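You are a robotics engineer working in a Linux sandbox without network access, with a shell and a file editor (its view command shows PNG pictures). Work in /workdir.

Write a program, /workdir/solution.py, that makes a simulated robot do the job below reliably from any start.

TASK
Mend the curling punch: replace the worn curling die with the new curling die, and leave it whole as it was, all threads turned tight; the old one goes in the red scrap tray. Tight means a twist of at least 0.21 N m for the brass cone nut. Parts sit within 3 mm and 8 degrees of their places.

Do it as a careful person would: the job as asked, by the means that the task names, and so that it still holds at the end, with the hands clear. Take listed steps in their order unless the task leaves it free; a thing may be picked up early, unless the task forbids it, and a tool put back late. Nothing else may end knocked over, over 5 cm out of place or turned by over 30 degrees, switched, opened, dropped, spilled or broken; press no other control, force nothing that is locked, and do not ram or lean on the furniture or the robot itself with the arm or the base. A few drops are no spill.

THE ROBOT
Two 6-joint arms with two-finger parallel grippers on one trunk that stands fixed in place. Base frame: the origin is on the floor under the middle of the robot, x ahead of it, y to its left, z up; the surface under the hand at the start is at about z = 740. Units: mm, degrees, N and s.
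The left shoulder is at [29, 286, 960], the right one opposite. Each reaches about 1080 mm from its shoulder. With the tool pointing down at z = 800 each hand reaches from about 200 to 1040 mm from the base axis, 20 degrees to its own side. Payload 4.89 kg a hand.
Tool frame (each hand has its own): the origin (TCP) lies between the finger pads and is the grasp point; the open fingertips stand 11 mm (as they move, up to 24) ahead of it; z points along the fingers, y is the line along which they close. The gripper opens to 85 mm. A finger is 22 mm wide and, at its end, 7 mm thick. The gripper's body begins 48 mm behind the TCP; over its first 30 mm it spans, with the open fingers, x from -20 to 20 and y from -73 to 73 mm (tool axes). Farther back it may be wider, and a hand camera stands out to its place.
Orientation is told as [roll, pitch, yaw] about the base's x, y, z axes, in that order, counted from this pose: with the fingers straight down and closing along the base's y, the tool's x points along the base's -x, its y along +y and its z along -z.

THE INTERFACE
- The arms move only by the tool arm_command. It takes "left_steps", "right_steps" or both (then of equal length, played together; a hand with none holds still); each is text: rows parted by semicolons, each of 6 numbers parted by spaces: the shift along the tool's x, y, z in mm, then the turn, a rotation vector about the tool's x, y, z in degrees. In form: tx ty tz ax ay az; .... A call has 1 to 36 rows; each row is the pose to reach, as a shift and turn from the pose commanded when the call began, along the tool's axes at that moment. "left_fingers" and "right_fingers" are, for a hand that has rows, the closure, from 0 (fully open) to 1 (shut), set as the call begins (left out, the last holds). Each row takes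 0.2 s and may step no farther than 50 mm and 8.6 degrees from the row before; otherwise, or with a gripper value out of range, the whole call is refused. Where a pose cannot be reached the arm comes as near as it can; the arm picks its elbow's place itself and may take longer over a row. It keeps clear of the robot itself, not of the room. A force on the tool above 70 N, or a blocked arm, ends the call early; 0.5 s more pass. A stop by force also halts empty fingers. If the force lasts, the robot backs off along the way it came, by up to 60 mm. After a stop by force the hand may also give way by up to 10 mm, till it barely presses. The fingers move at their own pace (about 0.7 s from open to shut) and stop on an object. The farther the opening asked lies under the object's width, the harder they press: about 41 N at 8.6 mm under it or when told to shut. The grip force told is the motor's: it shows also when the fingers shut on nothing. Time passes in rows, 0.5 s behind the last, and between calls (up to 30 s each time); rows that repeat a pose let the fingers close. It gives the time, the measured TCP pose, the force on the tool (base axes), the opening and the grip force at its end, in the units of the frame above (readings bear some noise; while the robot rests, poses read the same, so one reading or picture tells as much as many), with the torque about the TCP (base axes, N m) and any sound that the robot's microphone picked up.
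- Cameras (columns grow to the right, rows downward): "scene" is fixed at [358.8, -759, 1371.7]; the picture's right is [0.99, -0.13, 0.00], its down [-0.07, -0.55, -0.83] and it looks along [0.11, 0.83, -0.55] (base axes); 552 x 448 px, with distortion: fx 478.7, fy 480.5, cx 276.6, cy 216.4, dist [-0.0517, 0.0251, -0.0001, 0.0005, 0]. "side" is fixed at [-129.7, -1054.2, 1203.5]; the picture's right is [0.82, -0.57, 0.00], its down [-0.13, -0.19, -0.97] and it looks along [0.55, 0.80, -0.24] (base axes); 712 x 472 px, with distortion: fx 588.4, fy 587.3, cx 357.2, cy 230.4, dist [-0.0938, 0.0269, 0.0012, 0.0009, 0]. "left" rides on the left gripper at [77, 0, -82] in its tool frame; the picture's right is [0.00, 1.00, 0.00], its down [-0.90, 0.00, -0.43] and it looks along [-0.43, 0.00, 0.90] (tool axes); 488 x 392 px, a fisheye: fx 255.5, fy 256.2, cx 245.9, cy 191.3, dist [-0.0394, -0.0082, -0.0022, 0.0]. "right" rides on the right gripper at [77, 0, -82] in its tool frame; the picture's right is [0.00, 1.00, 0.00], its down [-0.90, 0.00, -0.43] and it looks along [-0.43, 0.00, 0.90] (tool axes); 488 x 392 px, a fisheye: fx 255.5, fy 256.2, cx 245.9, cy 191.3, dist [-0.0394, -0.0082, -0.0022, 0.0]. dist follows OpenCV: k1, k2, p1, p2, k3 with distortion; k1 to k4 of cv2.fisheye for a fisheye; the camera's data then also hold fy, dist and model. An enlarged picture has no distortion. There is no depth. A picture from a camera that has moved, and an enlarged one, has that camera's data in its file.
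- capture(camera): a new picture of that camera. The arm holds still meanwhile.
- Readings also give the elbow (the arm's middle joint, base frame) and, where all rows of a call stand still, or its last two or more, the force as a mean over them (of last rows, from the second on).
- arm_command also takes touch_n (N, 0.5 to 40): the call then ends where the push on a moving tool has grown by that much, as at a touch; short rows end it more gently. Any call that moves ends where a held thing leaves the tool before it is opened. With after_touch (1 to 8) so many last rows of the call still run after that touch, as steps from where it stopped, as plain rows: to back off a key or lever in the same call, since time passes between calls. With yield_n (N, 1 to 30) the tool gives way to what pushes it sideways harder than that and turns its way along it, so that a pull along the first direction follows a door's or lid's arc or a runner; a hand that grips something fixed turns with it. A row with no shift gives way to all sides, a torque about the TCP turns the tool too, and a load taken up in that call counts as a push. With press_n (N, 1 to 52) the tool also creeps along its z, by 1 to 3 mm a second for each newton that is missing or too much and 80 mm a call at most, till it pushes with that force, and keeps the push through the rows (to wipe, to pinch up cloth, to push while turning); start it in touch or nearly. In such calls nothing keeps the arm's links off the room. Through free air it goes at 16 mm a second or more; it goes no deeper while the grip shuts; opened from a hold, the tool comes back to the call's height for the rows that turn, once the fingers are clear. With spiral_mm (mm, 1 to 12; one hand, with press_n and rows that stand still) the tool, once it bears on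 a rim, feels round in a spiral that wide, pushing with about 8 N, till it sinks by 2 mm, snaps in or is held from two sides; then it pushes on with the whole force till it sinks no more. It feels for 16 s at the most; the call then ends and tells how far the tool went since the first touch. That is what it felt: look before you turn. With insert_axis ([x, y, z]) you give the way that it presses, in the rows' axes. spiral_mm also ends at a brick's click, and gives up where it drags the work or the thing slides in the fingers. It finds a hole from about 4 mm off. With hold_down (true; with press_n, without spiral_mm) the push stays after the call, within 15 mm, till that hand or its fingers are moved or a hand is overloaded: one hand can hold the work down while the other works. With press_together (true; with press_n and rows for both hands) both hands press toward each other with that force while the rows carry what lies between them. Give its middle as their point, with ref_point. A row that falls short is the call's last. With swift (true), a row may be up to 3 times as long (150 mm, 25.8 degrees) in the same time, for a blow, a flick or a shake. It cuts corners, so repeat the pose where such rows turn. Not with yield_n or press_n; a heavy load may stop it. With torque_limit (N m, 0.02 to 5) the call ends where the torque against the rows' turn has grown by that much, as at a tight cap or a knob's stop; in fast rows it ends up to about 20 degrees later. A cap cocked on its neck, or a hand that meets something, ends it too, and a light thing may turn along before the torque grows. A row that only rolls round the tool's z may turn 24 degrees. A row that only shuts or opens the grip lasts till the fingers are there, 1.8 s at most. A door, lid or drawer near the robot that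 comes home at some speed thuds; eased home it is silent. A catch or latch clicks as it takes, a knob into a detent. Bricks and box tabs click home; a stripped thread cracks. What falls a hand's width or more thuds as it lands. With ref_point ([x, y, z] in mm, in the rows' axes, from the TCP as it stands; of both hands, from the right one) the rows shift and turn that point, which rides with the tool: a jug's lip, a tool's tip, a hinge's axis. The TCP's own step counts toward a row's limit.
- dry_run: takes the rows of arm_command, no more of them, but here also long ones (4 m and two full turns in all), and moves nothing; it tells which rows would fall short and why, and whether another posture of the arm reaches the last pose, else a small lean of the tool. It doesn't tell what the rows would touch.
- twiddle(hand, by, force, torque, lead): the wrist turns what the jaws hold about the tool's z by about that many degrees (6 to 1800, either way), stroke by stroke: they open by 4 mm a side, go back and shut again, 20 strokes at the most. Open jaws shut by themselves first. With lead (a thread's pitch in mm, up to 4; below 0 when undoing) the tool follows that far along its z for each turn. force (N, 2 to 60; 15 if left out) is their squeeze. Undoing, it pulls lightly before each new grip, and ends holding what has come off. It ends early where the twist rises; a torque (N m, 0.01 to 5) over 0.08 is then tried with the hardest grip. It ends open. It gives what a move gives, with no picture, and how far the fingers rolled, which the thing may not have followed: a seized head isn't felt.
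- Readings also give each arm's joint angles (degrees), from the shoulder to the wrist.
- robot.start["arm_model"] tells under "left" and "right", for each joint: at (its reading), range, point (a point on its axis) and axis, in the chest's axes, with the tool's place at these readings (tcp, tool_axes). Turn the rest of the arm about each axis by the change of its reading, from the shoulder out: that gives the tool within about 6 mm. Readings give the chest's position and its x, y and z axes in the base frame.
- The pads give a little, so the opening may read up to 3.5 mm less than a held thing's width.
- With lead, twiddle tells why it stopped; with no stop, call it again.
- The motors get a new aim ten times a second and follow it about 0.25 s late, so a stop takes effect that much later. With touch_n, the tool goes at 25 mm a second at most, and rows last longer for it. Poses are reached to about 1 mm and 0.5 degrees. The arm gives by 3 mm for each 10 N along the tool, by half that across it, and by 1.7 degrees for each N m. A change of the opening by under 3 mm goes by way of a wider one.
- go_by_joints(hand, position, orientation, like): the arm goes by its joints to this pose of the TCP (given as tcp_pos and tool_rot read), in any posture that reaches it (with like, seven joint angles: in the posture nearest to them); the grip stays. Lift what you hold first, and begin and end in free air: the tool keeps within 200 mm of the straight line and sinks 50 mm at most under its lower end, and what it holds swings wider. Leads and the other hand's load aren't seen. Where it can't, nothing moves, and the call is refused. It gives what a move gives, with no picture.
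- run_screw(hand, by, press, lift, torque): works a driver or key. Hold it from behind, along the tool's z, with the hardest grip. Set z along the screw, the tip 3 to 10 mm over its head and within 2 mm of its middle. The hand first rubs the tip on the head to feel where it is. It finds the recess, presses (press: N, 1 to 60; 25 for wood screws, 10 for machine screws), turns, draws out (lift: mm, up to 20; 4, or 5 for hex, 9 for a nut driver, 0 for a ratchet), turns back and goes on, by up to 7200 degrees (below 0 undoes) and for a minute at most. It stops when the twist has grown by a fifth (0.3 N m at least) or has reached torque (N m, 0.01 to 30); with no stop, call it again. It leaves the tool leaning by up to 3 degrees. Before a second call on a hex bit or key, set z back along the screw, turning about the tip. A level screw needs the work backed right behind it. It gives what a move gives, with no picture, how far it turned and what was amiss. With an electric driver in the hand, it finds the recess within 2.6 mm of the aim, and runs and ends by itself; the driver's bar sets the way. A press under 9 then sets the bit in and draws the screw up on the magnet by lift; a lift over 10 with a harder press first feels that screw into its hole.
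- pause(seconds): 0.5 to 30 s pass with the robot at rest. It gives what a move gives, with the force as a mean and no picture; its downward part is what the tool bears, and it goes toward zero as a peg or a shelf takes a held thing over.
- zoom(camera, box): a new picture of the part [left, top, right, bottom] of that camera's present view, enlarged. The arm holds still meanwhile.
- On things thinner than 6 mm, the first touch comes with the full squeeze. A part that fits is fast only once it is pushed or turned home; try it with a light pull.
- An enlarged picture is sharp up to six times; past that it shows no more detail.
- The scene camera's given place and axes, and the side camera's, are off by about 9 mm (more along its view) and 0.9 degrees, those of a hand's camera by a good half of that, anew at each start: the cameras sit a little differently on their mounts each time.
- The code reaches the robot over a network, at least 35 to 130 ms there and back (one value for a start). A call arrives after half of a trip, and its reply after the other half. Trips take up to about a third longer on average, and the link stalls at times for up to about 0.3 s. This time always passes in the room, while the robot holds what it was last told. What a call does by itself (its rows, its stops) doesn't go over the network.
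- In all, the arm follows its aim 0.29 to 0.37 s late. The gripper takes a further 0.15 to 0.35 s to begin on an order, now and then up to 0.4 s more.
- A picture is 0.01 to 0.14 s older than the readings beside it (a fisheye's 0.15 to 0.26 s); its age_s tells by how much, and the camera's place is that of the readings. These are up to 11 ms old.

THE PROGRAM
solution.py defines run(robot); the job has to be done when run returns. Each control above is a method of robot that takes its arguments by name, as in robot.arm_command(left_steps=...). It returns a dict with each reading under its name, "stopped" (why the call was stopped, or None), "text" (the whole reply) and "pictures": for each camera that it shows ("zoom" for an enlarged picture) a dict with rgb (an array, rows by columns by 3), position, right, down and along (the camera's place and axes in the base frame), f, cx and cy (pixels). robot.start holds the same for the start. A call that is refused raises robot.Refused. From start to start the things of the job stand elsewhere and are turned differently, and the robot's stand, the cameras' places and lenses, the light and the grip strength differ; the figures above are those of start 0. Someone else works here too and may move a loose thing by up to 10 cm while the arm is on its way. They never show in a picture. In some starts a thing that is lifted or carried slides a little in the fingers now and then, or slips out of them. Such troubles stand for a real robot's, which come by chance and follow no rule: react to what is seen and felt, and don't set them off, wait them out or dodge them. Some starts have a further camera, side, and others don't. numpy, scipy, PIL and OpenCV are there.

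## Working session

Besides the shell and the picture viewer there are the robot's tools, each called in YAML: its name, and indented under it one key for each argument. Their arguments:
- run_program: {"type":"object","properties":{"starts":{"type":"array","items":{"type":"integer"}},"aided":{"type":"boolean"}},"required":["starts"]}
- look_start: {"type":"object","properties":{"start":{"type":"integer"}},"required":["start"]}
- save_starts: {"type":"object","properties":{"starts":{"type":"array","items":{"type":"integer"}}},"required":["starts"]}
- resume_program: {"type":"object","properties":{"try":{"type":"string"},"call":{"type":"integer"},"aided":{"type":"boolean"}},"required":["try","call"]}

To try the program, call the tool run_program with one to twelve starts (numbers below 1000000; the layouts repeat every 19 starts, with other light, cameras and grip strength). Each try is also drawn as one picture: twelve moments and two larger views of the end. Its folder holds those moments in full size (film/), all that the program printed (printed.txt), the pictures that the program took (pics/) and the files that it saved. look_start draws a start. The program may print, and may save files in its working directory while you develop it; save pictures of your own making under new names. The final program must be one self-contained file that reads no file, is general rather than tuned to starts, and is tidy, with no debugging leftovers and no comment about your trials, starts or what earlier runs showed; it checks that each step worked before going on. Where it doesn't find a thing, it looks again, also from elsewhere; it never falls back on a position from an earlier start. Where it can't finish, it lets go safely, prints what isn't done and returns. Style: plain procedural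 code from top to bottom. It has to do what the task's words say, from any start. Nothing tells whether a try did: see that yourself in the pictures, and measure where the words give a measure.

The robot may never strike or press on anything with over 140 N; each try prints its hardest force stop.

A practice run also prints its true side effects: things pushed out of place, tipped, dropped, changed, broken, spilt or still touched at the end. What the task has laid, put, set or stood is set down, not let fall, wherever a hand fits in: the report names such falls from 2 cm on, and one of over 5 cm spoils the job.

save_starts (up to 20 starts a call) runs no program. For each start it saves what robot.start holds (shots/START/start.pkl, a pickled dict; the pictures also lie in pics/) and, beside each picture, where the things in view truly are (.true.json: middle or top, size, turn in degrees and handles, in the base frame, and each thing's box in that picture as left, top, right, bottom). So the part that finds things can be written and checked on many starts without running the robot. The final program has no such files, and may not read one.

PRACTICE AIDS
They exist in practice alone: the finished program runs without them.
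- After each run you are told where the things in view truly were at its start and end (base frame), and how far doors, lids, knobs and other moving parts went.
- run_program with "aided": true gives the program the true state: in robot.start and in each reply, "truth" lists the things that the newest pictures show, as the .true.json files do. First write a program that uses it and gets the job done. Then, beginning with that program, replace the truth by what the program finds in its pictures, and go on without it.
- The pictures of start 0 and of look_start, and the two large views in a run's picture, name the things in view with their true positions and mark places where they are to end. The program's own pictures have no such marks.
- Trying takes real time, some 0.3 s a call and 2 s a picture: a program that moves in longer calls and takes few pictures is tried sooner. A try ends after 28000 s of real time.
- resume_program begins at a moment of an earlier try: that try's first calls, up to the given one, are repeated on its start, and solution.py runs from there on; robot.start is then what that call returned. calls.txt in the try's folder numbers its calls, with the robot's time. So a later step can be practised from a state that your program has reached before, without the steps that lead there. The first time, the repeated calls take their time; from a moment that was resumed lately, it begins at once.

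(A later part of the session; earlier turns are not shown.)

```bash
cd /workdir && cat src/c_shapes.py
```

```text
# ---------------------------------------------------------------- the things of the job

STUD_TIP = 128.5
PLATE = 10.0
TRAY_FLOOR = 4.0


def make_part(name, colour, side, rings, hexagons, floors, hold, opening):
    """A round part. side (from the bottom up), rings and hexagons are its edges, by size and height over its middle.

    floors: the heights at which it can rest on the spindle, its seat first; hold: of the TCP over its middle.
    """
    side = np.array(side, float)
    return SimpleNamespace(
        name=name, colour=colour, side=side, radius=side[:, 0].max(), half=side[-1, 1],
        bore=min([radius for radius, _ in rings] + [across / np.sqrt(3) for across, _ in hexagons]),
        circles=np.concatenate([circle(*ring) for ring in [*side, *rings]]),
        flats=np.reshape([hexagon(*hole) for hole in hexagons], (-1, 2, 3)),
        floors=floors, seat=floors[0] + side[-1, 1], hold=hold, opening=opening, pose=None, place=None)


DIE = ([(28.2, -8), (29, -7.2), (29, 7.5), (28.5, 8)], [(22.28, 8), (26.15, 8)], [(18.8, 8), (18.8, -6.4), (22, -8)])
NEW = make_part("new die", "steel", *DIE, floors=(62, 77), hold=14, opening=76)
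WORN = make_part("worn die", "brown", *DIE, floors=(62, 77), hold=14, opening=76)
CONE = make_part("pilot cone", "cream", [(21, -17), (22, -16), (18.9, 15.8), (17.53, 17)],
                 [(7.1, 17), (6.32, 16.1), (6.32, -16.1), (7.1, -17)], [], floors=(78, 109), hold=10, opening=62)
NUT = make_part("brass cone nut", "brass", [(11.1, -9), (11.1, -3), (15.5, -1.9), (15.5, 7.5), (11, 9)],
                [(5.6, 9), (4.5, 7.8), (4.5, -7.8), (5.6, -9)], [], floors=(112, 119), hold=19, opening=50)


def at_height(place, height):
    return np.array([place[0], place[1], S.table + height])


def apart(first, second):
    return np.linalg.norm(np.asarray(first)[..., :2] - np.asarray(second)[..., :2], axis=-1)


def seen_from_above(view, points):
    """The materials at these points; 'seen' tells which are not hidden by the hand or its load."""
    pixels, local = project(view, points), (points - view.position) @ view.axes
    seen = sample(np.ones(view.rgb.shape[:2], np.float32), pixels) > 0.99
    seen &= local[..., 1] < (-0.04 if S.held else 0.12) * local[..., 2]
    return dict({name: sample(image, pixels) * seen for name, image in colours(view).items()}, seen=seen)


def mean_over(image, mask):
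    return cv2.filter2D(image.astype(np.float32), -1, (mask / mask.sum()).astype(np.float32),
                        borderType=cv2.BORDER_CONSTANT)


def peaks(points, scores, least, spacing, most=4):
    """The best few places, best first."""
    found, scores = [], scores.copy()
    while len(found) < most and scores.max() > least:
        found.append(points[np.unravel_index(scores.argmax(), scores.shape)])
        scores[apart(points, found[-1]) < spacing] = 0
    return found


def punch_likeness(view, feet):
    """For each place on the bench: does the view show brass over cream over brown over steel there?"""
    facing = np.arctan2(*np.moveaxis((view.position - feet)[..., 1::-1], -1, 0))
    layers = {"brass": [(9, 130), (14, 124)], "cream": [(19.5, 106), (21, 90)],
              "brown": [(27, 78), (29, 71)], "steel": [(33, 8), (20, 25)]}
    score = 1.0
    for colour, rings in layers.items():
        points = [feet + np.stack([radius * np.cos(facing + turn), radius * np.sin(facing + turn),
                                   0 * facing + height], -1) for radius, height in rings for turn in (-0.8, 0, 0.8)]
        found = np.mean([sample(colours(view)[colour], project(view, p)) for p in points], 0)
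        score = score * (found + (0.4 if colour == "steel" else 0.01))
    return score


def punch_guesses(views, around, reach):
    feet = grid(at_height(around, 0), reach, 4)
    scores = [ndimage.gaussian_filter(ndimage.maximum_filter(punch_likeness(view, feet), 5), 2) for view in views]
    return peaks(feet, np.sum(scores, 0), 0.03, 50)


def find_stud(view, guess, reach):
    """The stud's tip, a grey disc in the middle of the brass nut; None if it does not show."""
    points = grid(guess, reach + 11, 0.25)
    logs = np.log(sample(view.rgb.astype(np.float32), project(view, points)) + 4)
    yellow = band(logs[..., 1] - logs[..., 2], 0.2, 9, 0.15) * band(logs[..., 0] - logs[..., 1], -0.05, 0.45, 0.1)
    radii = apart(grid(np.zeros(3), 10, 0.25), np.zeros(3))
    found = peaks(points, mean_over(yellow, (radii > 4) & (radii < 10)) - mean_over(yellow, radii < 2.6), 0.6, 99)
    if not found:
        return None
    score, shift = best_shift(view, placed(circle(3, 0), found[0]), grid(np.zeros(3), 1.8, 0.2), 0.25)
    if score < 0.6:
        return None
    return fit_edges(view, circle(3, 0), found[0] + shift, np.eye(3), [1, 1, 0.01, 0.01, 0.01, 0.01])[0]


def find_tray(view):
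    """The tray's middle and yaw; None if too little of it shows."""
    points = grid(at_height(S.stud, 11), 330, 2)
    looks, offsets = seen_from_above(view, points), grid(np.zeros(3), 90, 2)
    best = (0.3, None)
    for yaw in range(0, 90, 3):
        size = np.abs(offsets @ turned(yaw * UP)).max(-1)
        scores = (mean_over(looks["red"] - looks["green"], size < 52)
                  - 0.5 * mean_over(looks["red"], (size > 53) & (size < 63)))
        if scores.max() > best[0]:
            best = scores.max(), SimpleNamespace(place=peaks(points, scores, 0, 999)[0], yaw=yaw)
    return best[1]


def part_guesses(view, part):
    """Places where the view shows a patch of the part's colour and size."""
    points = grid(at_height(S.stud, 2 * part.half), 380, 2)
    looks, radii = seen_from_above(view, points), apart(grid(np.zeros(3), part.radius + 18, 2), np.zeros(3))
    own, ring = looks[part.colour], (radii > part.radius + 6) & (radii < part.radius + 18)
    scores = (mean_over(own, (radii > part.bore) & (radii < 0.8 * part.radius))
              * mean_over(0.4 + 0.6 * np.maximum(looks["green"], looks["red"]) - 0.4 * own, ring)
              * (1 - 0.3 * mean_over(own, radii < part.bore - 2)))
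    return peaks(points, scores * (apart(points, S.stud) > 15 + part.radius), 0.1, part.radius + 20)


def outline(part, eye, flats=True):
    """The part's edges that show from this eye, both in the part's own axes."""
    edges = [part.circles, part.flats] if flats else [part.circles]
    longest = np.diff(part.side[:, 1]).argmax()
    (low_radius, low), (high_radius, high) = part.side[longest:longest + 2]
    slope = (high_radius - low_radius) / (high - low)
    grazing = (low_radius + slope * (eye[2] - low)) / max(np.hypot(*eye[:2]), 1)
    for sign in (-1, 1) if abs(grazing) < 1 else ():
        axes = turned(np.degrees(np.arctan2(eye[1], eye[0]) + sign * np.arccos(grazing)) * UP)
        edges.append(line(axes @ [low_radius, 0, low], axes @ [high_radius, 0, high], int((high - low) / 1.5)))
    edges = np.concatenate(edges)
    sight = (eye - edges[:, 0]) / np.linalg.norm(eye)
    x, y, z = np.moveaxis(edges[:, 0] + np.multiply.outer(np.geomspace(1, 30, 14), sight), -1, 0)
    outer = np.interp(z, part.side[:, 1], part.side[:, 0], 0, 0) - 0.15
    return edges[~((np.hypot(x, y) > part.bore + 0.15) & (np.hypot(x, y) < outer)).any(0)]


def standing_out(view, edges, colour):
    """How much more of this colour there is just within the shape's rim than just outside it."""
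    shape = np.zeros(view.rgb.shape[:2], np.uint8)
    cv2.fillConvexPoly(shape, cv2.convexHull(np.int32(project(view, edges[:, 0]).round())), 1)
    within, outside = (cv2.distanceTransform(side, cv2.DIST_L2, 3) / view.scale for side in (shape, 1 - shape))
    means = [np.average(colours(view)[colour], weights=band(depth, 0.4, 2, 0.2) + 1e-9) for depth in (within, outside)]
    return means[0] - means[1]


def rough_pose(view, part, middle, axes, shifts):
    """The part turned like this, at the shift that suits the view best."""
    edges = outline(part, (view.position - middle) @ axes, flats=False)
    match, shift = best_shift(view, placed(edges, middle, axes), shifts, 0.55)
    return SimpleNamespace(middle=middle + shift, axes=axes, match=match)


def fine_pose(view, part, pose, spread, frame=np.eye(3)):
    """Settle a rough pose on the view's edges and find the turn of a die's hole. Of the wrong colour, match is 0."""
    middle, axes = pose.middle, pose.axes
    edges = outline(part, (view.position - middle) @ axes, flats=False)
    middle, axes = fit_edges(view, edges, middle, axes, spread, frame, reaches=(1.3, 0.8))
    if len(part.flats):
        axes = max((axes @ turned(spin * UP) for spin in range(0, 60, 3)), key=lambda trial: agreement(
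            view, placed(outline(part, (view.position - middle) @ trial), middle, trial), blur=0.4)[0])
    edges = outline(part, (view.position - middle) @ axes)
    middle, axes = fit_edges(view, edges, middle, axes, spread, frame, reaches=(0.7, 0.5))
    colour = standing_out(view, placed(edges, middle, axes), part.colour)
    match = agreement(view, placed(edges, middle, axes), blur=0.4)[0] + 0.4 * colour
    return SimpleNamespace(middle=middle, axes=axes, match=match * (colour > 0.12), colour=colour)


def rest_height(part, axis):
    """Of the part's middle over what it rests on."""
    return max(part.side[:, 0] * np.hypot(*axis[:2]) - part.side[:, 1] * axis[2])


def fit_resting(view, part, guess, floors, reach, tilts):
    """The pose that suits the view best, of a part that rests near the guess with its axis at one of these tilts."""
    shifts, poses = grid(np.zeros(3), reach, 1.0), []
    for tilt in tilts:
        count = 1 + int(np.sin(np.radians(tilt)) * (48 if tilt == 90 else 24))
        stances = [turned(360 * k / count * UP) @ turned([0, tilt, 0]) for k in range(count)]
        for floor in floors:
            middle = at_height(guess, floor + rest_height(part, stances[0][:, 2]))
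            tries = sorted((rough_pose(view, part, middle, axes, shifts) for axes in stances), key=lambda p: -p.match)
            give = 4 if tilt % 180 else 0.05
            poses += [fine_pose(view, part, pose, [1.5, 1.5, give / 8, give, give, 4]) for pose in tries[:2]]
    return max(poses, key=lambda pose: pose.match)


def fit_held(view, part, expected):
    """The same for the part in the fingers, in the tool's frame: it may have slid or swung between the pads."""
    place, frame = view.tool
    shifts = np.outer(np.arange(-8, 16, 0.6), frame[:, 2])
    tries = []
    for tilt in range(-21, 22, 3):
        for across in np.arange(-8, 8.1, 0.8):
            middle = place + frame @ (expected.middle + [across, 0, 0])
            pose = rough_pose(view, part, middle, frame @ turned([0, tilt, 0]) @ expected.axes, shifts)
            tries.append((pose.match - 0.003 * abs(tilt) - 0.015 * abs(across), pose))
    pose = fine_pose(view, part, max(tries, key=lambda t: t[0])[1], [0.3, 0.7, 1.5, 0.3, 3, 3], frame)
    pose.middle, pose.axes = (pose.middle - place) @ frame, frame.T @ pose.axes
    return pose


def from_tray_middle(points):
    """The distance from the tray's middle, counted square like the tray itself."""
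    if S.tray is None:
        return np.full(np.shape(points)[:-1], np.inf)
    return np.abs((points - S.tray.place) @ turned(S.tray.yaw * UP))[..., :2].max(-1)


def map_bench(view):
    """Bring up to date where the bench is bare, and how high the things on it may be (the leaflet leans back)."""
    bench = S.bench
    bench.points = grid(at_height(S.stud, 0), 380, 4)
    looks = seen_from_above(view, bench.points)
    bench.seen = looks["seen"] | bench.seen
    bench.bare = np.where(looks["seen"], looks["green"] > 0.3, bench.bare)
    bench.pale = np.where(looks["seen"], looks["steel"] + looks["cream"] > 0.4, bench.pale)
    bench.room = 4 * ndimage.distance_transform_edt(bench.bare)
    from_stud, from_tray = apart(bench.points, S.stud), from_tray_middle(bench.points)
    nearest_seen = tuple(ndimage.distance_transform_edt(~bench.seen, return_indices=True)[1])
    pale = ndimage.binary_propagation(ndimage.binary_dilation(bench.bare, iterations=2) & bench.pale,
                                      mask=bench.pale[nearest_seen] & (from_stud > 66))
    pale = ndimage.binary_closing(np.pad(pale, 12, "edge"), iterations=12)[12:-12, 12:-12]
    leaning = np.minimum(20 + 2.4 * 4 * ndimage.distance_transform_edt(~bench.bare), 270)
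    heights = np.where(pale & (from_stud > 66), leaning, 24) * ~bench.bare[nearest_seen]
    bench.heights = np.select([from_stud < 31, from_tray < 44, from_tray < 52], [STUD_TIP + 2, 0, 22], heights)
    bench.known = (from_stud < 31) | (from_tray < 52)


def height_at(place):
    return S.bench.heights.flat[apart(S.bench.points, place).argmin()]
```

```bash
cd /workdir && cat src/d_work.py
```

```text
# ---------------------------------------------------------------- getting about

LOOKOUT, TRAVEL, HOVER = 390.0, 178.0, 70.0
ANY_YAW = np.arange(-180, 180, 15)


def clear_height(start, end):
    """How high the hand must go to pass over all that stands between these places."""
    if S.bench.heights is None:
        return LOOKOUT
    near = apart(S.bench.points[..., None, :], np.linspace(start[:2], end[:2], 12)).min(-1) < 95
    return max(TRAVEL, S.bench.heights[near].max(initial=0) + 45)


def in_reach_over(place, height):
    return at_height(place, min(height, ceiling(place)))


def travel(place, yaw, height=TRAVEL, opening=None):
    """Go up clear of all that stands on the way, across, and down to this height over the place."""
    if apart(place, S.aim) > 20:
        level = max(height, clear_height(S.aim, place))
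        if S.aim[2] < in_reach_over(S.aim, level)[2] - 3:
            move(in_reach_over(S.aim, level))
        if level > height:
            move(in_reach_over(place, level), yaw, opening=opening)
    move(in_reach_over(place, height), yaw, opening=opening)


def missing_room(place, axes, opening, ignore=0.0):
    """By how much the hand and wrist, placed like this, come nearer than 20 mm to the things on the bench."""
    corners = [(11, opening / 2 + 7, 22), (13, opening / 2 + 22, -8), (20, 73, -35), (20, 50, -35), (38, 38, -78),
               (38, 38, -130)]
    hand = [[x * ahead, y * side, z] for ahead in (-1, 0, 1) for side in (-1, 1) for x, y, z in corners]
    hand += [[x, y, -62] for x in (55, 80, 100) for y in (-22, 22)]
    wrist = place - WRIST_UP * axes[:, 2]
    aside = turned(middle_yaw(wrist) * UP)[:, 1]
    back = np.cross(aside, axes[:, 2])
    back = WRIST_BACK * back / np.linalg.norm(back)
    joints = wrist + np.array([0 * back, back, back + arm_side() * WRIST_ASIDE * aside])
    heights, distance, room = S.bench.heights, apart(S.bench.points, place), 20
    near = (heights > 0) & (distance < 160) & (S.bench.known | (distance > ignore))
    for points, radius, cells in ((place + hand @ axes.T, 6, near), (joints, 64, heights > 60)):
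        gaps = apart(points[:, None], S.bench.points[cells]) - radius + 6
        room = gaps[S.table + heights[cells] > points[:, 2:] - radius].min(initial=room)
    return 20 - room


def usable_yaws(place, yaws):
    """Those of these yaws that the last joint allows at this place."""
    middle = middle_yaw(place)
    return [middle + turn for turn in wrapped(np.asarray(yaws) - middle) if abs(turn) <= 150]


def clear_yaw(place, opening, yaws=ANY_YAW, ignore=0.0):
    """Of these yaws, a near one that leaves the hand most room at this place, and the room that is missing."""
    options = [(yaw, missing_room(place, tool_axes(yaw), opening, ignore)) for yaw in usable_yaws(place, yaws)]
    return min(options, key=lambda option: 24 * option[1] + abs(option[0] - S.yaw))


def choose_hand(place):
    """Work with the hand on this side and draw the other away."""
    hand, other = ("left", "right") if place[1] > -30 else ("right", "left")
    if hand != S.hand:
        take_hand(other)
        move(in_reach_over(S.aim, LOOKOUT))
        move(at_height([450, 520 * arm_side()], LOOKOUT), 0)
        take_hand(hand)
        move(in_reach_over(S.aim, LOOKOUT), opening=FULL_OPENING)


# ---------------------------------------------------------------- finding things

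def punch_places():
    """Likely places of the punch: by the first pictures, then by looking along the bench."""
    yield from punch_guesses([as_view(picture) for picture in S.robot.start["pictures"].values()], [600, 0], 500)
    for place in ([480, 0], [480, 300], [480, -300], [750, 150], [750, -150]):
        choose_hand(place)
        travel(place, 0, LOOKOUT)
        yield from punch_guesses([wide_view()], place, 300)[:1]


def measure_stud():
    """Place the stud and the hand's camera by views from several sides; tells whether enough of them agree."""
    views, pixels, middle = [], [], middle_yaw(S.stud)

    def misfit(values):
        off = [(project(view, values[6:], values[:6]) - pixel) / view.scale / 0.1 for view, pixel in zip(views, pixels)]
        return np.r_[np.ravel(off), values[:3] / 4, values[3:6] / 0.5, (values[8] - S.table - STUD_TIP) / 4]

    for yaw, lean, offset in ((-middle, 0, [0, 0, 260]), (0, 0, [0, 0, 130]), (0, 20, [0, 0, 50]), (0, -20, [0, 0, 50]),
                              (70, 0, [25, -75, 50]), (0, 0, [85, 0, 50]), (-70, 0, [25, 75, 50]), (0, 0, [0, 0, 35])):
        if not views and offset[2] < 100:
            return False
        move(S.stud, middle + yaw, turned(middle * UP) @ [lean, 0, 0], pivot=offset, step=25)
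        view = close_view(S.stud - 15 * UP, 45)
        tip = find_stud(view, S.stud, 18)
        if tip is not None:
            views.append(view)
            pixels.append(project(view, tip))
            result = least_squares(misfit, np.r_[S.mount, S.stud])
            S.mount, S.stud = result.x[:6], result.x[6:]
    return len(views) >= 6 and np.abs(result.fun[:-7]).max() < 8


def find_punch():
    for guess in punch_places():
        choose_hand(guess)
        if ceiling(guess) < LOOKOUT:
            continue
        S.mount = np.zeros(6)
        travel(guess, 0, LOOKOUT)
        for foot in punch_guesses([wide_view()], guess, 70)[:1]:
            S.stud = at_height(foot, STUD_TIP)
            if measure_stud():
                S.table = S.stud[2] - STUD_TIP
                NUT.place = CONE.place = WORN.place = S.stud
                return
    raise Trouble("the punch was not found")


def lookouts():
    """Wide views of the bench round the punch, each from another side; they keep the map up to date."""
    for shift, yaw in (([0, 0], 0), ([110, 60], 0), ([-40, 170], -40), ([-40, -170], 40), ([-80, 0], 0)):
        if ceiling(S.stud[:2] + shift) > LOOKOUT - 50:
            travel(S.stud[:2] + shift, yaw, LOOKOUT)
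            view = wide_view()
            S.tray = find_tray(view) or S.tray
            map_bench(view)
            yield view


def survey():
    return next(lookouts())


def part_places(part):
    """Where the part may be: where it was last, and then what the wide views show."""
    if part.place is not None:
        yield part.place
    for view in lookouts():
        for guess in part_guesses(view, part):
            if ceiling(guess) > TRAVEL - 40 and (height_at(guess) < 100 or apart(guess, S.stud) < 66):
                yield guess


def on_punch(place):
    return apart(place, S.stud) < 10


def in_tray(place):
    return from_tray_middle(place) < 40


def look_at(part, guess, reach):
    """Look for the part, any way up, within reach of the guess; tells whether it is there."""
    if on_punch(guess):
        floors, reach, searches = part.floors, 4, [(0,), (10,)]
    else:
        floors = [TRAY_FLOOR] if in_tray(guess) else [0, PLATE] if apart(guess, S.stud) < 65 else [0]
        searches = [(0, 180), (90,), (12, 25, 40, 60, 78, 102, 120, 140, 155, 168)]
    view = close_view(at_height(guess, np.mean(floors) + part.half), np.hypot(part.radius, part.half) + reach + 4)
    poses = []
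    for tilts in searches:
        poses.append(fit_resting(view, part, guess, floors, reach, tilts))
        if poses[-1].match > 0.8:
            break
    best = max(poses, key=lambda pose: pose.match)
    if best.match > 0.6:
        part.pose, part.place = best, best.middle
    return best.match > 0.6


def heading(vector):
    return np.degrees(np.arctan2(vector[1], vector[0]))


# ---------------------------------------------------------------- taking and setting down

def grip(part):
    if abs(set_opening(0) + 2 - 2 * part.radius) < 5:
        S.held, part.place = part, None
    return S.held is not None


def release(opening):
    S.held = None
    set_opening(opening)


def lift():
    if S.aim[2] > S.table + TRAVEL - 3:
        return
    if not on_punch(S.aim):
        move(in_reach_over(S.aim, TRAVEL), step=20)
    elif move(at_height(S.aim, TRAVEL), step=5, touch=20):
        raise Trouble("the hand is caught on the spindle")


def note_hold(part):
    """How the part, as it was last seen, sits in the fingers that have shut on it."""
    place, axes = tool_pose()
    S.hold = SimpleNamespace(middle=(part.pose.middle - place) @ axes * [1, 0, 1], axes=axes.T @ part.pose.axes)


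def grip_yaw(part, middle, axis):
    """A yaw with room for the hand, at which the fingers close across the part's axis."""
    if on_punch(middle):
        return 0
    yaws = ANY_YAW if abs(axis[2]) > 0.99 else heading(axis) + np.array([0, 180])
    return clear_yaw(middle + part.hold * UP, part.opening, yaws, ignore=part.radius + 12)[0]


def take(part):
    """Find the part, grip it as it lies and lift it clear of everything."""
    for guess in part_places(part):
        travel(guess, grip_yaw(part, at_height(guess, part.half), UP), clear_height(guess, guess), part.opening)
        if not look_at(part, guess, 20):
            continue
        if on_punch(part.place) and part is NUT:
            return unscrew_nut()
        if not on_punch(part.place):
            yaw = grip_yaw(part, part.place, part.pose.axes[:, 2])
            if abs(yaw - S.yaw) > 20:
                move(S.aim, yaw)
            travel(part.place, yaw, max(HOVER, part.place[2] - S.table + part.radius + 34))
            if not look_at(part, part.place, 8):
                continue
        move([*part.place[:2], S.aim[2]])
        move(part.place + part.hold * UP, step=5, touch=6)
        if S.aim[2] < part.place[2] + 22 and grip(part):
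            note_hold(part)
            return lift()
        set_opening(part.opening)
        lift()
    raise Trouble("the %s was not found or could not be gripped" % part.name)


def look_in_hand():
    """See how the part sits in the fingers; it may have slid."""
    settle()
    check_grip()
    place, axes = tool_pose()
    view = close_view(place + axes @ S.hold.middle, np.hypot(S.held.radius, S.held.half) + 14)
    pose = fit_held(view, S.held, S.hold)
    if pose.match < 0.45:
        raise Trouble("the %s does not sit in the fingers as it should" % S.held.name)
    S.hold = pose


def held_middle():
    place, axes = tool_pose()
    return place + axes @ S.hold.middle


def stance(axis):
    """The nearest way for a part to rest: upright, upside down or on its side."""
    level = axis * ([0, 0, 1] if abs(axis[2]) > 0.6 else [1, 1, 0])
    return level / np.linalg.norm(level)


def bring(middle, yaw, **options):
    """Move the held part's middle to this place, with the hand leaning so that the part stands square."""
    axis = tool_axes(yaw) @ S.hold.axes[:, 2]
    lean = np.degrees(np.cross(axis, stance(axis)))
    return move(middle, yaw, lean * 20 / max(20, np.linalg.norm(lean)), pivot=S.hold.middle, **options)


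def set_down(place, floor, opening):
    """Lower the held part till it stands and let go; False if it met something higher than the floor."""
    part = S.held
    look_in_hand()
    bring(at_height(place, floor + part.radius + 36), S.yaw, step=25)
    rest = at_height(place, floor + rest_height(part, S.axes @ S.hold.axes[:, 2]))
    if not (bring(rest + 8 * UP, S.yaw, step=4, touch=4) or bring(rest - 8 * UP, S.yaw, step=1.5, touch=4)):
        raise Trouble("the %s did not come to stand" % part.name)
    if held_middle()[2] > rest[2] + 10:
        lift()
        return False
    part.place = rest
    release(opening)
    return True


def look_back(part):
    """Draw the open hand up from the part just set down; tells whether it is there."""
    move(at_height(S.aim, max(HOVER, part.place[2] - S.table + part.radius + 34)), step=12)
    return look_at(part, part.place, 10)


def bare_spots():
    """Bare places with room for the hand; best are those near the punch and well inside the bench."""
    bench, distance = S.bench, apart(S.bench.points, S.stud)
    openness = ndimage.gaussian_filter(bench.bare.astype(float), 70 / 4, mode="constant")
    scores = np.minimum(bench.room, 65) + 100 * openness - 0.12 * distance
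    scores *= (bench.room > 45) & (distance > 110) & (ceiling(bench.points) > TRAVEL)
    return peaks(bench.points, scores * (apart(bench.points, np.zeros(2)) > 280), 0, 55, 16)


def put_at(spot, yaw, opening):
    """Set the held part down on this spot, if it is still bare."""
    travel(spot, yaw)
    points = grid(spot, 44, 4)
    looks = seen_from_above(wide_view(), points)
    inside = looks["seen"] & (apart(points, spot) < 44)
    return looks["green"][inside].sum() >= 0.85 * inside.sum() and set_down(spot, 0, opening)


def put_on_bench(part):
    for spot in bare_spots():
        yaw, cramped = clear_yaw(at_height(spot, part.half + part.hold), part.opening)
        if cramped < 8 and put_at(spot, yaw, part.opening):
            return look_back(part)
    raise Trouble("there is no bare place for the %s" % part.name)


def tray_yaw():
    return clear_yaw(at_height(S.tray.place, 26), 68, S.tray.yaw + np.arange(45, 360, 90))[0]


def tray_stands():
    """Look at the tray from just beside it; tells whether it is still where it was."""
    yaw, last = tray_yaw(), S.tray
    travel(last.place + turned(yaw * UP) @ [25, 0, 0], yaw)
    S.tray = find_tray(wide_view())
    return S.tray is not None and apart(last.place, S.tray.place) < 10


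def put_in_tray(part):
    for attempt in range(5):
        if S.tray is None and not any(S.tray for _ in lookouts()):
            break
        if tray_stands():
            travel(S.tray.place, tray_yaw())
            if set_down(S.tray.place, TRAY_FLOOR, 68):
                return look_back(part) and scrapped()
    raise Trouble("the scrap tray was not found or would not take the die")


def scrapped():
    """Whether a view of the bench shows the worn die in the tray."""
    return any(in_tray(guess) for view in islice(lookouts(), 2) for guess in part_guesses(view, WORN))


# ---------------------------------------------------------------- standing a fallen part up

TILTS = (-35, 55)


def fingertip(opening):
    """How far the fingertips stand ahead of the TCP."""
    return np.sqrt(57.15 ** 2 - (opening / 2 - 4.9) ** 2) - 32


def tilt_lean(yaw, tilt):
    """The lean about the fingers' closing line; above zero it lifts the camera's side."""
    return tool_axes(yaw)[:, 1] * tilt


def turning_places(part):
    """Bare spots, each with a yaw at which the hand has the room and the reach to tilt both ways."""
    options = []
    for rank, spot in enumerate(bare_spots()):
        for yaw in usable_yaws(spot, ANY_YAW):
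            poses = [(at_height(spot, 26), tool_axes(yaw, tilt_lean(yaw, tilt))) for tilt in TILTS]
            cramped = max(missing_room(*pose, part.opening) for pose in poses)
            options.append((cramped + rank, cramped, spot, yaw, poses))
    for _, cramped, spot, yaw, poses in sorted(options, key=lambda option: option[0]):
        approach = [(at_height(spot, TRAVEL), tool_axes(turn)) for turn in np.linspace(S.yaw, yaw, 4)]
        if cramped < 12 and within_reach(approach + poses + poses[:1]):
            yield spot, yaw


def quarter_turn(part, spot, heights, tilts):
    """Grip the part at one tilt and stand it down at the other; heights: of its middle, before and after."""
    downs = [np.array([-np.sin(t), 0, np.cos(t)]) for t in np.radians(tilts)]
    middle = fingertip(2 * part.radius) * UP + sum(
        down * max(11 * abs(down[0]) + 2 - height, -8) for down, height in zip(downs, heights))
    first, second = (tilt_lean(S.yaw, tilt) for tilt in tilts)
    move(at_height(spot, heights[0] + 8), lean=first, pivot=middle, step=5)
    move(at_height(spot, heights[0]), lean=first, pivot=middle, step=2, touch=5)
    if not grip(part):
        raise Trouble("the %s got away while it was being turned" % part.name)
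    S.hold = SimpleNamespace(middle=middle, axes=FINGERS_DOWN)
    clear = at_height(spot, np.hypot(*heights) + 6)
    move(clear, lean=first, pivot=middle, step=5)
    move(clear, lean=second, pivot=middle)
    move(at_height(spot, heights[1] - 6), lean=second, pivot=middle, step=1.5, touch=4)
    release(2 * part.radius + 10)
    part.place = spot


def stand_up(part):
    """Set the held part down and turn it upright by quarter turns; the open fingers keep it from rolling off."""
    for spot, yaw in turning_places(part):
        if put_at(spot, yaw, 2 * part.radius + 10):
            axis = S.hold.axes[:, 2]
            upside_down = stance(S.axes @ axis)[2] < 0
            if upside_down:
                quarter_turn(part, spot, (part.half, part.radius), TILTS)
            quarter_turn(part, spot, (part.radius, part.half), TILTS if upside_down or axis[0] > 0 else TILTS[::-1])
            return move(at_height(S.aim, HOVER + 20), step=12)
    raise Trouble("there is no room to turn the %s over" % part.name)


def pick(part):
    """Take the part so that it hangs upright in the fingers; the scrap may hang any way."""
    for attempt in range(4):
        take(part)
        upright = part.pose.axes[2, 2]
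        if upright > 0.96 or part is WORN:
            return
        if upright > 0.6:
            put_on_bench(part)
        else:
            stand_up(part)
    raise Trouble("the %s could not be stood upright" % part.name)


# ---------------------------------------------------------------- the spindle

THREAD = 7.0
TIGHT = 0.32


def measure_seat():
    """The turn of the hexagon that carries the die; the worn die's hole gave it roughly."""
    travel(S.stud, 0, opening=FULL_OPENING)
    view, foot = close_view(at_height(S.stud, 70), 24), at_height(S.stud, 0)
    edges = np.concatenate([hexagon(18, 62), hexagon(18, 75.5)])
    axes = max((turned(spin * UP) for spin in S.seat_spin + np.arange(-6, 7)),
               key=lambda trial: agreement(view, placed(edges, foot, trial), blur=0.4)[0])
    S.seat_spin = heading(fit_edges(view, edges, foot, axes, [0.3, 0.3, 0.01, 0.01, 0.01, 2])[1][:, 0])


def put_on_spindle(part):
    """Lower the held part over the spindle down to its seat; the nut only down to its thread."""
    seat = at_height(S.stud, part.seat + (THREAD if part is NUT else 0))
    yaw = np.clip(S.yaw, -30, 30)
    travel(S.stud, yaw)
    for attempt in range(5):
        look_in_hand()
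        if len(part.flats):
            yaw += wrapped(S.seat_spin - heading(tool_axes(yaw) @ S.hold.axes[:, 0]), 60)
        if attempt == 0:
            bring(at_height(S.stud, STUD_TIP + part.half + 14), yaw, step=5)
        else:
            bring([*S.stud[:2], held_middle()[2]], yaw, step=1)
        bring(seat - 4 * UP, yaw, step=2, touch=5)
        if held_middle()[2] > seat[2] + 2:
            send([np.zeros(6)] * 2, press_n=10, spiral_mm=3)
            aim_at_reading()
            bring(seat - 4 * UP, yaw, step=2, touch=5)
        if held_middle()[2] < seat[2] + 2:
            part.place = seat
            release(part.opening)
            move(at_height(S.aim, TRAVEL), step=10)
            return look_at(part, seat, 4) and (abs(part.place[2] - seat[2]) < 3 or part is NUT)
        move(S.aim + 5 * UP, step=2)
    raise Trouble("the %s does not go down the spindle" % part.name)


def nut_height():
    """Look how far the nut stands over the height that it has when it is home."""
    set_opening(NUT.opening)
    move(at_height(S.stud, TRAVEL), step=10)
    home = at_height(S.stud, NUT.seat)
    pose = rough_pose(close_view(home + 3 * UP, 28), NUT, home, np.eye(3), np.outer(np.arange(-3, 12, 0.25), UP))
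    if pose.match < 0.3:
        raise Trouble("the nut is not seen on the stud")
    NUT.pose, NUT.place = pose, pose.middle
    return pose.middle[2] - home[2]


def grip_nut(turn):
    """Swing the open hand to this turn of its last joint and grip the nut on the stud."""
    yaw = middle_yaw(S.stud) + turn
    set_opening(42)
    if abs(yaw - S.yaw) > 1:
        roll(yaw - S.yaw, pace=24)
    trust_reading(1.0)
    if move(NUT.place + NUT.hold * UP, yaw, step=4, touch=8) or abs(set_opening(0) - 2 * NUT.radius) > 4:
        raise Trouble("the nut could not be gripped on the stud")


def nut_holds():
    """Try the gripped nut with a light pull."""
    send([[0, 0, -rise, 0, 0, 0] for rise in (1, 2, 3, 3, 3, 3)])
    pull = -reading("ft_force")[2]
    send([[0, 0, sink, 0, 0, 0] for sink in (1.5, 3)])
    return pull > 3


def unscrew_nut():
    """Turn the nut back, stroke by stroke, till it lifts off the stud."""
    nut_height()
    for stroke in range(12):
        grip_nut(-150)
        if roll(300, rise=300 / 360):
            raise Trouble("the nut does not turn")
        NUT.place[2] += 300 / 360
        if not nut_holds():
            note_hold(NUT)
            S.held, NUT.place = NUT, None
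            if not move(at_height(S.aim, TRAVEL), step=2, touch=8):
                return
            S.held, NUT.place = None, NUT.pose.middle
    raise Trouble("the nut does not come off")


def run_nut_down():
    """Turn the nut on, stroke by stroke, till it resists; tells whether it has then reached the cone."""
    nut_height()
    for stroke in range(12):
        grip_nut(150)
        before = S.yaw
        if stroke < 2:
            stopped = roll(-300, press_n=4, torque_limit=0.12)
            S.aim[2] = reading("tcp_pos")[2]
        else:
            stopped = roll(-300, rise=-300 / 360, torque_limit=0.12)
        NUT.place[2] += (S.yaw - before) / 360
        if stopped:
            break
    return abs(nut_height()) < 1.6


def tighten_nut():
    """Turn on slowly till the twist rises, then by small steps till it reads tight at rest."""
    for attempt in range(4):
        grip_nut(60)
        if not roll(-68, pace=2, torque_limit=0.2):
            continue
        for step in range(25):
            roll(-1)
            if reading("ft_torque")[2] > TIGHT:
                S.twist = reading("ft_torque")[2]
                return abs(nut_height()) < 1.6
    return False


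def put_nut_on(part):
    return put_on_spindle(part) and run_nut_down() and tighten_nut()


# ---------------------------------------------------------------- the job

def back_off():
    """After a mishap: open the hand if it is empty, and raise it."""
    if S.held is None:
        set_opening(76)
    lift()


def carry(part, put):
    """Pick the part and put it; begin anew if it is lost on the way or does not end as it should."""
    reason = "it did not end where it should"
    for attempt in range(7):
        try:
            if S.held:
                put_on_bench(S.held)
            pick(part)
            if put(part):
                return
        except (Trouble, S.robot.Refused) as trouble:
            reason = trouble
            print("Trying again: %s." % trouble)
            if part.place is None and apart(S.aim, S.stud) < 40:
                part.place = S.stud
            with suppress(Trouble):
                back_off()
    raise Trouble(reason)


def take_nut_off():
    survey()
    carry(NUT, put_on_bench)


def take_cone_off():
    survey()
    carry(CONE, put_on_bench)


def scrap_worn_die():
    survey()
    travel(S.stud, 0, opening=WORN.opening)
    if not look_at(WORN, S.stud, 4):
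        raise Trouble("the worn die is not seen on the spindle")
    S.seat_spin = heading(WORN.pose.axes[:, 0])
    carry(WORN, put_in_tray)


def fit_new_die():
    measure_seat()
    carry(NEW, put_on_spindle)


def fit_cone():
    survey()
    carry(CONE, put_on_spindle)


def fit_and_tighten_nut():
    survey()
    carry(NUT, put_nut_on)


def check_scrap_tray():
    if not scrapped():
        carry(WORN, put_in_tray)


def lower_here(part):
    move(at_height(S.aim, 20), step=5, touch=4)
    release(part.opening)


def let_go():
    """Stand what is still held on the bench, or failing that on what is under it, and draw the hand back."""
    for put in (put_on_bench, lower_here):
        with suppress(Trouble, S.robot.Refused):
            if S.held:
                put(S.held)
    with suppress(Trouble, S.robot.Refused):
        back_off()


def begin(robot):
    S.robot, S.reply, S.rested = robot, robot.start, None
    S.hand, S.held, S.tray, S.table, S.mount, S.stud = None, None, None, 740.0, np.zeros(6), np.zeros(3)
    S.bench = SimpleNamespace(heights=None, seen=False, bare=False, pale=False)
    NEW.place = None


def run(robot):
    begin(robot)
    steps = [find_punch, take_nut_off, take_cone_off, scrap_worn_die, fit_new_die, fit_cone, fit_and_tighten_nut,
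             check_scrap_tray]
    for number, step in enumerate(steps):
        try:
            step()
        except (Trouble, robot.Refused) as trouble:
            let_go()
            left = ", ".join(todo.__name__.replace("_", " ") for todo in steps[number:])
            print("Stopped: %s. Not done: %s." % (trouble, left))
            return
    print("The punch is mended; the nut bore a twist of %.2f N m." % S.twist)
```

```bash
cd /workdir && cat src/dev.py src/x_tip.py ana.py show.py; ls runs/016_start19 | head -30; wc -l runs/016_start*/log.txt
```

```text
# ---- development harness
import pickle as _pk, time as _tm, builtins as _bi, sys as _sys, traceback as _tb
def _short(ts):
    return ' | '.join('%s %d %d %d y%d t%d' % (t['name'][:5], *t['centre'], t['yaw'], t['tilt']) for t in ts or [] if 'centre' in t and ('cone' in t['name'] or 'die' in t['name'] or 'tray' in t['name']))
class _Proxy:
    def __init__(s, robot):
        s._r = robot; s.start = robot.start; s.Refused = robot.Refused; s.truth = robot.start.get('truth'); s.n = 0
        s.f = open('log.txt', 'w'); s.t0 = _tm.time()
        _pk.dump(dict(robot.start), open('start.pkl', 'wb'))
    def __getattr__(s, name):
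        def call(**kw):
            r = getattr(s._r, name)(**kw); s.n += 1
            fr = _sys._getframe(1); names = []
            while fr and len(names) < 6:
                if fr.f_code.co_name not in ('send', 'call', 'run', '<module>', '<listcomp>', '<genexpr>') and not fr.f_code.co_name.startswith('_'): names.append(fr.f_code.co_name)
                fr = fr.f_back
            h = getattr(S, 'hand', 'left') or 'left'
            if r.get('truth') and r.get('pictures'): s.truth = r['truth']
            who = '<'.join(names[:4])
            if name in ('zoom', 'capture'):
                pic = list(r['pictures'].values())[0]
                st = {k: v for k, v in S.__dict__.items() if k in ('mount', 'stud', 'table', 'tray', 'seat_spin', 'hold')}
                _pk.dump(dict(pic=pic, who=names, reply={k: v for k, v in S.reply.items() if k not in ('pictures', 'truth')}, truth=r.get('truth'), hand=h, camera=kw['camera'], mount=getattr(S, 'mount', None), state=st, held=S.held and S.held.name), open('v%03d.pkl' % s.n, 'wb'))
                s.f.write('#%d %s %s %s\n' % (s.n, name, who, _short(r.get('truth'))))
            elif name == 'dry_run': s.f.write('#%d dry %s %s\n' % (s.n, who, r['text'][:130]))
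            elif name != 'pause' or r.get('stopped') or 'sound' in r['text']:
                extra = [l for l in r['text'].split('\n') if not l.startswith(('left_', 'right_', 'chest', 'clock', 'left joints', 'right joints'))]
                s.f.write('#%d %s t=%s p=%s r=%s F=%s T=%s w=%s g=%s %s\n' % (s.n, who, r.get('clock'), r.get(h + '_tcp_pos'), r.get(h + '_tool_rot'), r.get(h + '_ft_force'), r.get(h + '_ft_torque'), r.get(h + '_grip_width'), r.get(h + '_gripper_force'), ' '.join(extra).replace('the force on the tool changed by as much as was asked', 'TOUCH').split('; the commanded')[0][:200]))
            s.f.flush()
            return r
        return call
def log(*a):
    np.set_printoptions(precision=2, suppress=True, linewidth=200)
    _bi.print('   >>', *a, file=S.robot.f, flush=True)
def _fmt(r):
    if isinstance(r, SimpleNamespace): return ' '.join('%s=%s' % (k, _fmt(v[:, 2] if k == 'axes' else v)) for k, v in r.__dict__.items() if k != 'part')
    if isinstance(r, (list, tuple)): return '[' + ', '.join(_fmt(x) for x in r) + ']'
    if isinstance(r, (float, np.floating)): return '%.2f' % r
    if isinstance(r, np.ndarray): return str(np.round(r, 2).tolist())
    return str(r)
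def _wrap(name, after=None):
    f = globals().get(name)
    if f is None: return
    def _w(*a, **k):
        r = f(*a, **k); log(name, *[x.name for x in a if hasattr(x, 'name')], _fmt(r), after() if after else ''); return r
    _w.__name__ = name
    globals()[name] = _w
for _n in 'fit_resting fit_held find_tray part_guesses punch_guesses clear_yaw nut_height nut_holds scrapped'.split(): _wrap(_n)
_wrap('measure_stud', lambda: _fmt([S.stud, S.mount])); _wrap('measure_seat', lambda: _fmt(S.seat_spin))
def print(*a, **k):
    _bi.print(*a, **k); log('PRINT', *a)
_run = run
def run(robot):
    try: _run(_Proxy(robot))
    except Exception: _tb.print_exc(file=_sys.stdout)
    print('robot time', S.reply.get('clock'), 'real %.0f' % (_tm.time() - S.robot.t0))

def _pics(part, spot, h):
    y = S.yaw
    move(at_height(S.aim, 90), step=12)
    for yaw, z in ((y, 85), (middle_yaw(spot) + 60, 178), (middle_yaw(spot) - 60, 85)):
        move(at_height(spot, z), yaw)
        close_view(at_height(spot, h), np.hypot(part.radius, part.half) + (12 if z < 100 else 24))
def _tip(part, n):
    survey(); pick(part)
    for spot, yaw in turning_places(part):
        if put_at(spot, yaw, part.opening): break
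    hs = [part.half, part.radius]
    for k in range(n):
        quarter_turn(part, spot, hs, TILTS); hs = hs[::-1]
    _pics(part, spot, hs[0]); part.place = None
    log('TIPPED', part.name, n)
def _run(robot):
    begin(robot)
    find_punch(); take_nut_off(); take_cone_off()
    for part, n in ((NUT, 1), (NUT, 2), (CONE, 1), (CONE, 2), (NEW, 2)):
        try:
            _tip(part, n); carry(part, put_on_bench); print('recovered', part.name, n)
        except Trouble as t: print('FAILED', part.name, n, t); let_go()
import pickle,glob,sys,os,re,time
import numpy as np
for f in sorted(glob.glob('/workdir/src/[a-h]_*.py')): exec(compile(open(f).read(),f,'exec'))
np.set_printoptions(precision=2,suppress=True,linewidth=180)
S.mount=np.zeros(6); S.table=740.; S.held=None
N={'brass cone nut':NUT,'nylon pilot cone':CONE,'new curling die':NEW,'worn curling die':WORN}
def log(*a): pass
_st={}
def start_of(f):
    n=int(re.search(r'start(\d+)',f).group(1)); d=os.path.dirname(f)
    p=d+'/start.pkl' if os.path.exists(d+'/start.pkl') else '/workdir/shots/%d/start.pkl'%n
    if p not in _st: _st[p]=pickle.load(open(p,'rb'))
    return _st[p]
def load(f,state=True):
    d=pickle.load(open(f,'rb')); S.robot=SimpleNamespace(start=start_of(f))
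    S.reply=d['reply']; S.hand=d['hand']; v=as_view(d['pic'],d.get('camera',d['hand'])==d['hand']); v.truth={t['name']:t for t in d['truth'] or []}; v.who=d['who']; v.mount=d['mount']; v.reply=d['reply']
    if state and d.get('state'): S.__dict__.update(d['state'])
    v.held=d.get('held'); S.held=next((p for p in N.values() if p.name==v.held),None)
    v.file=f
    return v
def subject(v):
    """the part nearest the picture's middle"""
    best=None
    for name,t in v.truth.items():
        if name in N and 'centre' in t:
            c=np.array(t['centre']); u=np.linalg.norm(project(v,c)-244)
            if v.held: u=0 if N[name].name==v.held else 999
            elif apart(c,S.stud)<10: u=-c[2] if u<400 else 999
            if u<150 and (best is None or u<best[0]): best=(u,N[name],t)
    if best:
        v.scale=v.focal[0]/np.linalg.norm(np.array(best[2]['centre'])-v.position); return best[1:]
    return None,None
def save(ims,out,cols=4):
    ims=[np.clip(i,0,255).astype(np.uint8) for i in ims]; ims=[np.dstack([i]*3) if i.ndim==2 else i for i in ims]
    h=max(i.shape[0] for i in ims); w=max(i.shape[1] for i in ims); rows=(len(ims)+cols-1)//cols
    W=np.zeros((h*rows,w*cols,3),np.uint8)
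    for k,i in enumerate(ims): W[h*(k//cols):h*(k//cols)+i.shape[0],w*(k%cols):w*(k%cols)+i.shape[1]]=i
    cv2.imwrite(out,W[...,::-1])
def draw(v,edges,col=(255,0,255),im=None):
    im=v.rgb.copy() if im is None else im
    for u in project(v,edges[:,0] if edges.ndim==3 else edges): cv2.circle(im,(int(round(u[0])),int(round(u[1]))),1,col,-1)
    return im
def drawpose(v,p,r,text=''):
    im=draw(v,placed(outline(p,(v.position-r.middle)@r.axes),r.middle,r.axes)); cv2.putText(im,text,(3,14),0,0.5,(255,255,0),1); return im
from ana import *
d=sys.argv[1]; ims=[]
fs=[f'{d}/v{int(n):03d}.pkl' for n in sys.argv[3:]] if len(sys.argv)>3 else sorted(glob.glob(d+'/v*.pkl'))
cols=int(sys.argv[2]); w=min(488,1950//cols)
for f in fs:
    x=pickle.load(open(f,'rb')); i=np.array(x['pic']['rgb']); i=cv2.resize(i,(w,w*i.shape[0]//i.shape[1]),interpolation=cv2.INTER_AREA)
    cv2.putText(i,f[-7:-4]+' '+' '.join(x['who'][1:3])[:26],(3,12),0,0.4,(255,255,0),1); ims.append(i)
save(ims,'pics/m.png',cols)
calls.txt
film
film.png
log.txt
pics
printed.txt
solution.py
start.pkl
v006.pkl
v009.pkl
v012.pkl
v015.pkl
v018.pkl
v021.pkl
v024.pkl
v027.pkl
v030.pkl
v033.pkl
v036.pkl
v040.pkl
v100.pkl
v1003.pkl
v101.pkl
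v108.pkl
v112.pkl
v115.pkl
v122.pkl
v123.pkl
v130.pkl
v134.pkl
  1460 runs/016_start19/log.txt
   692 runs/016_start23/log.txt
   759 runs/016_start25/log.txt
   474 runs/016_start29/log.txt
  3385 total
```

```bash
cd /workdir && for s in 19 23 25 29; do echo "== $s"; cat runs/016_start$s/printed.txt | cut -c1-200 | head -40; done
```

```text
== 19
recovered brass cone nut 1
FAILED brass cone nut 2 the brass cone nut slipped out of the fingers
Trying again: the pilot cone slipped out of the fingers.
Trying again: the pilot cone was not found or could not be gripped.
Trying again: the pilot cone was not found or could not be gripped.
Trying again: the pilot cone was not found or could not be gripped.
Trying again: the pilot cone was not found or could not be gripped.
Trying again: the pilot cone was not found or could not be gripped.
Trying again: the pilot cone was not found or could not be gripped.
FAILED pilot cone 1 the pilot cone was not found or could not be gripped
FAILED pilot cone 2 the pilot cone was not found or could not be gripped
recovered new die 2
robot time 4138.3 real 6252
== 23
recovered brass cone nut 1
recovered brass cone nut 2
recovered pilot cone 1
recovered pilot cone 2
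recovered new die 2
robot time 1273.4 real 1783
== 25
recovered brass cone nut 1
recovered brass cone nut 2
recovered pilot cone 1
recovered pilot cone 2
Trying again: a move was cut short (out of reach).
Trying again: the new die does not sit in the fingers as it should.
Trying again: the new die does not sit in the fingers as it should.
Trying again: the new die does not sit in the fingers as it should.
Trying again: the new die does not sit in the fingers as it should.
Trying again: the new die does not sit in the fingers as it should.
Trying again: the new die does not sit in the fingers as it should.
FAILED new die 2 the new die does not sit in the fingers as it should
robot time 1223.2 real 1825
== 29
FAILED brass cone nut 1 the brass cone nut slipped out of the fingers
Trying again: the brass cone nut slipped out of the fingers.
recovered brass cone nut 2
Trying again: a move was cut short (the arm fell short).
recovered pilot cone 1
FAILED pilot cone 2 the pilot cone slipped out of the fingers
FAILED new die 2 the new die slipped out of the fingers
robot time 799.0 real 1270
```

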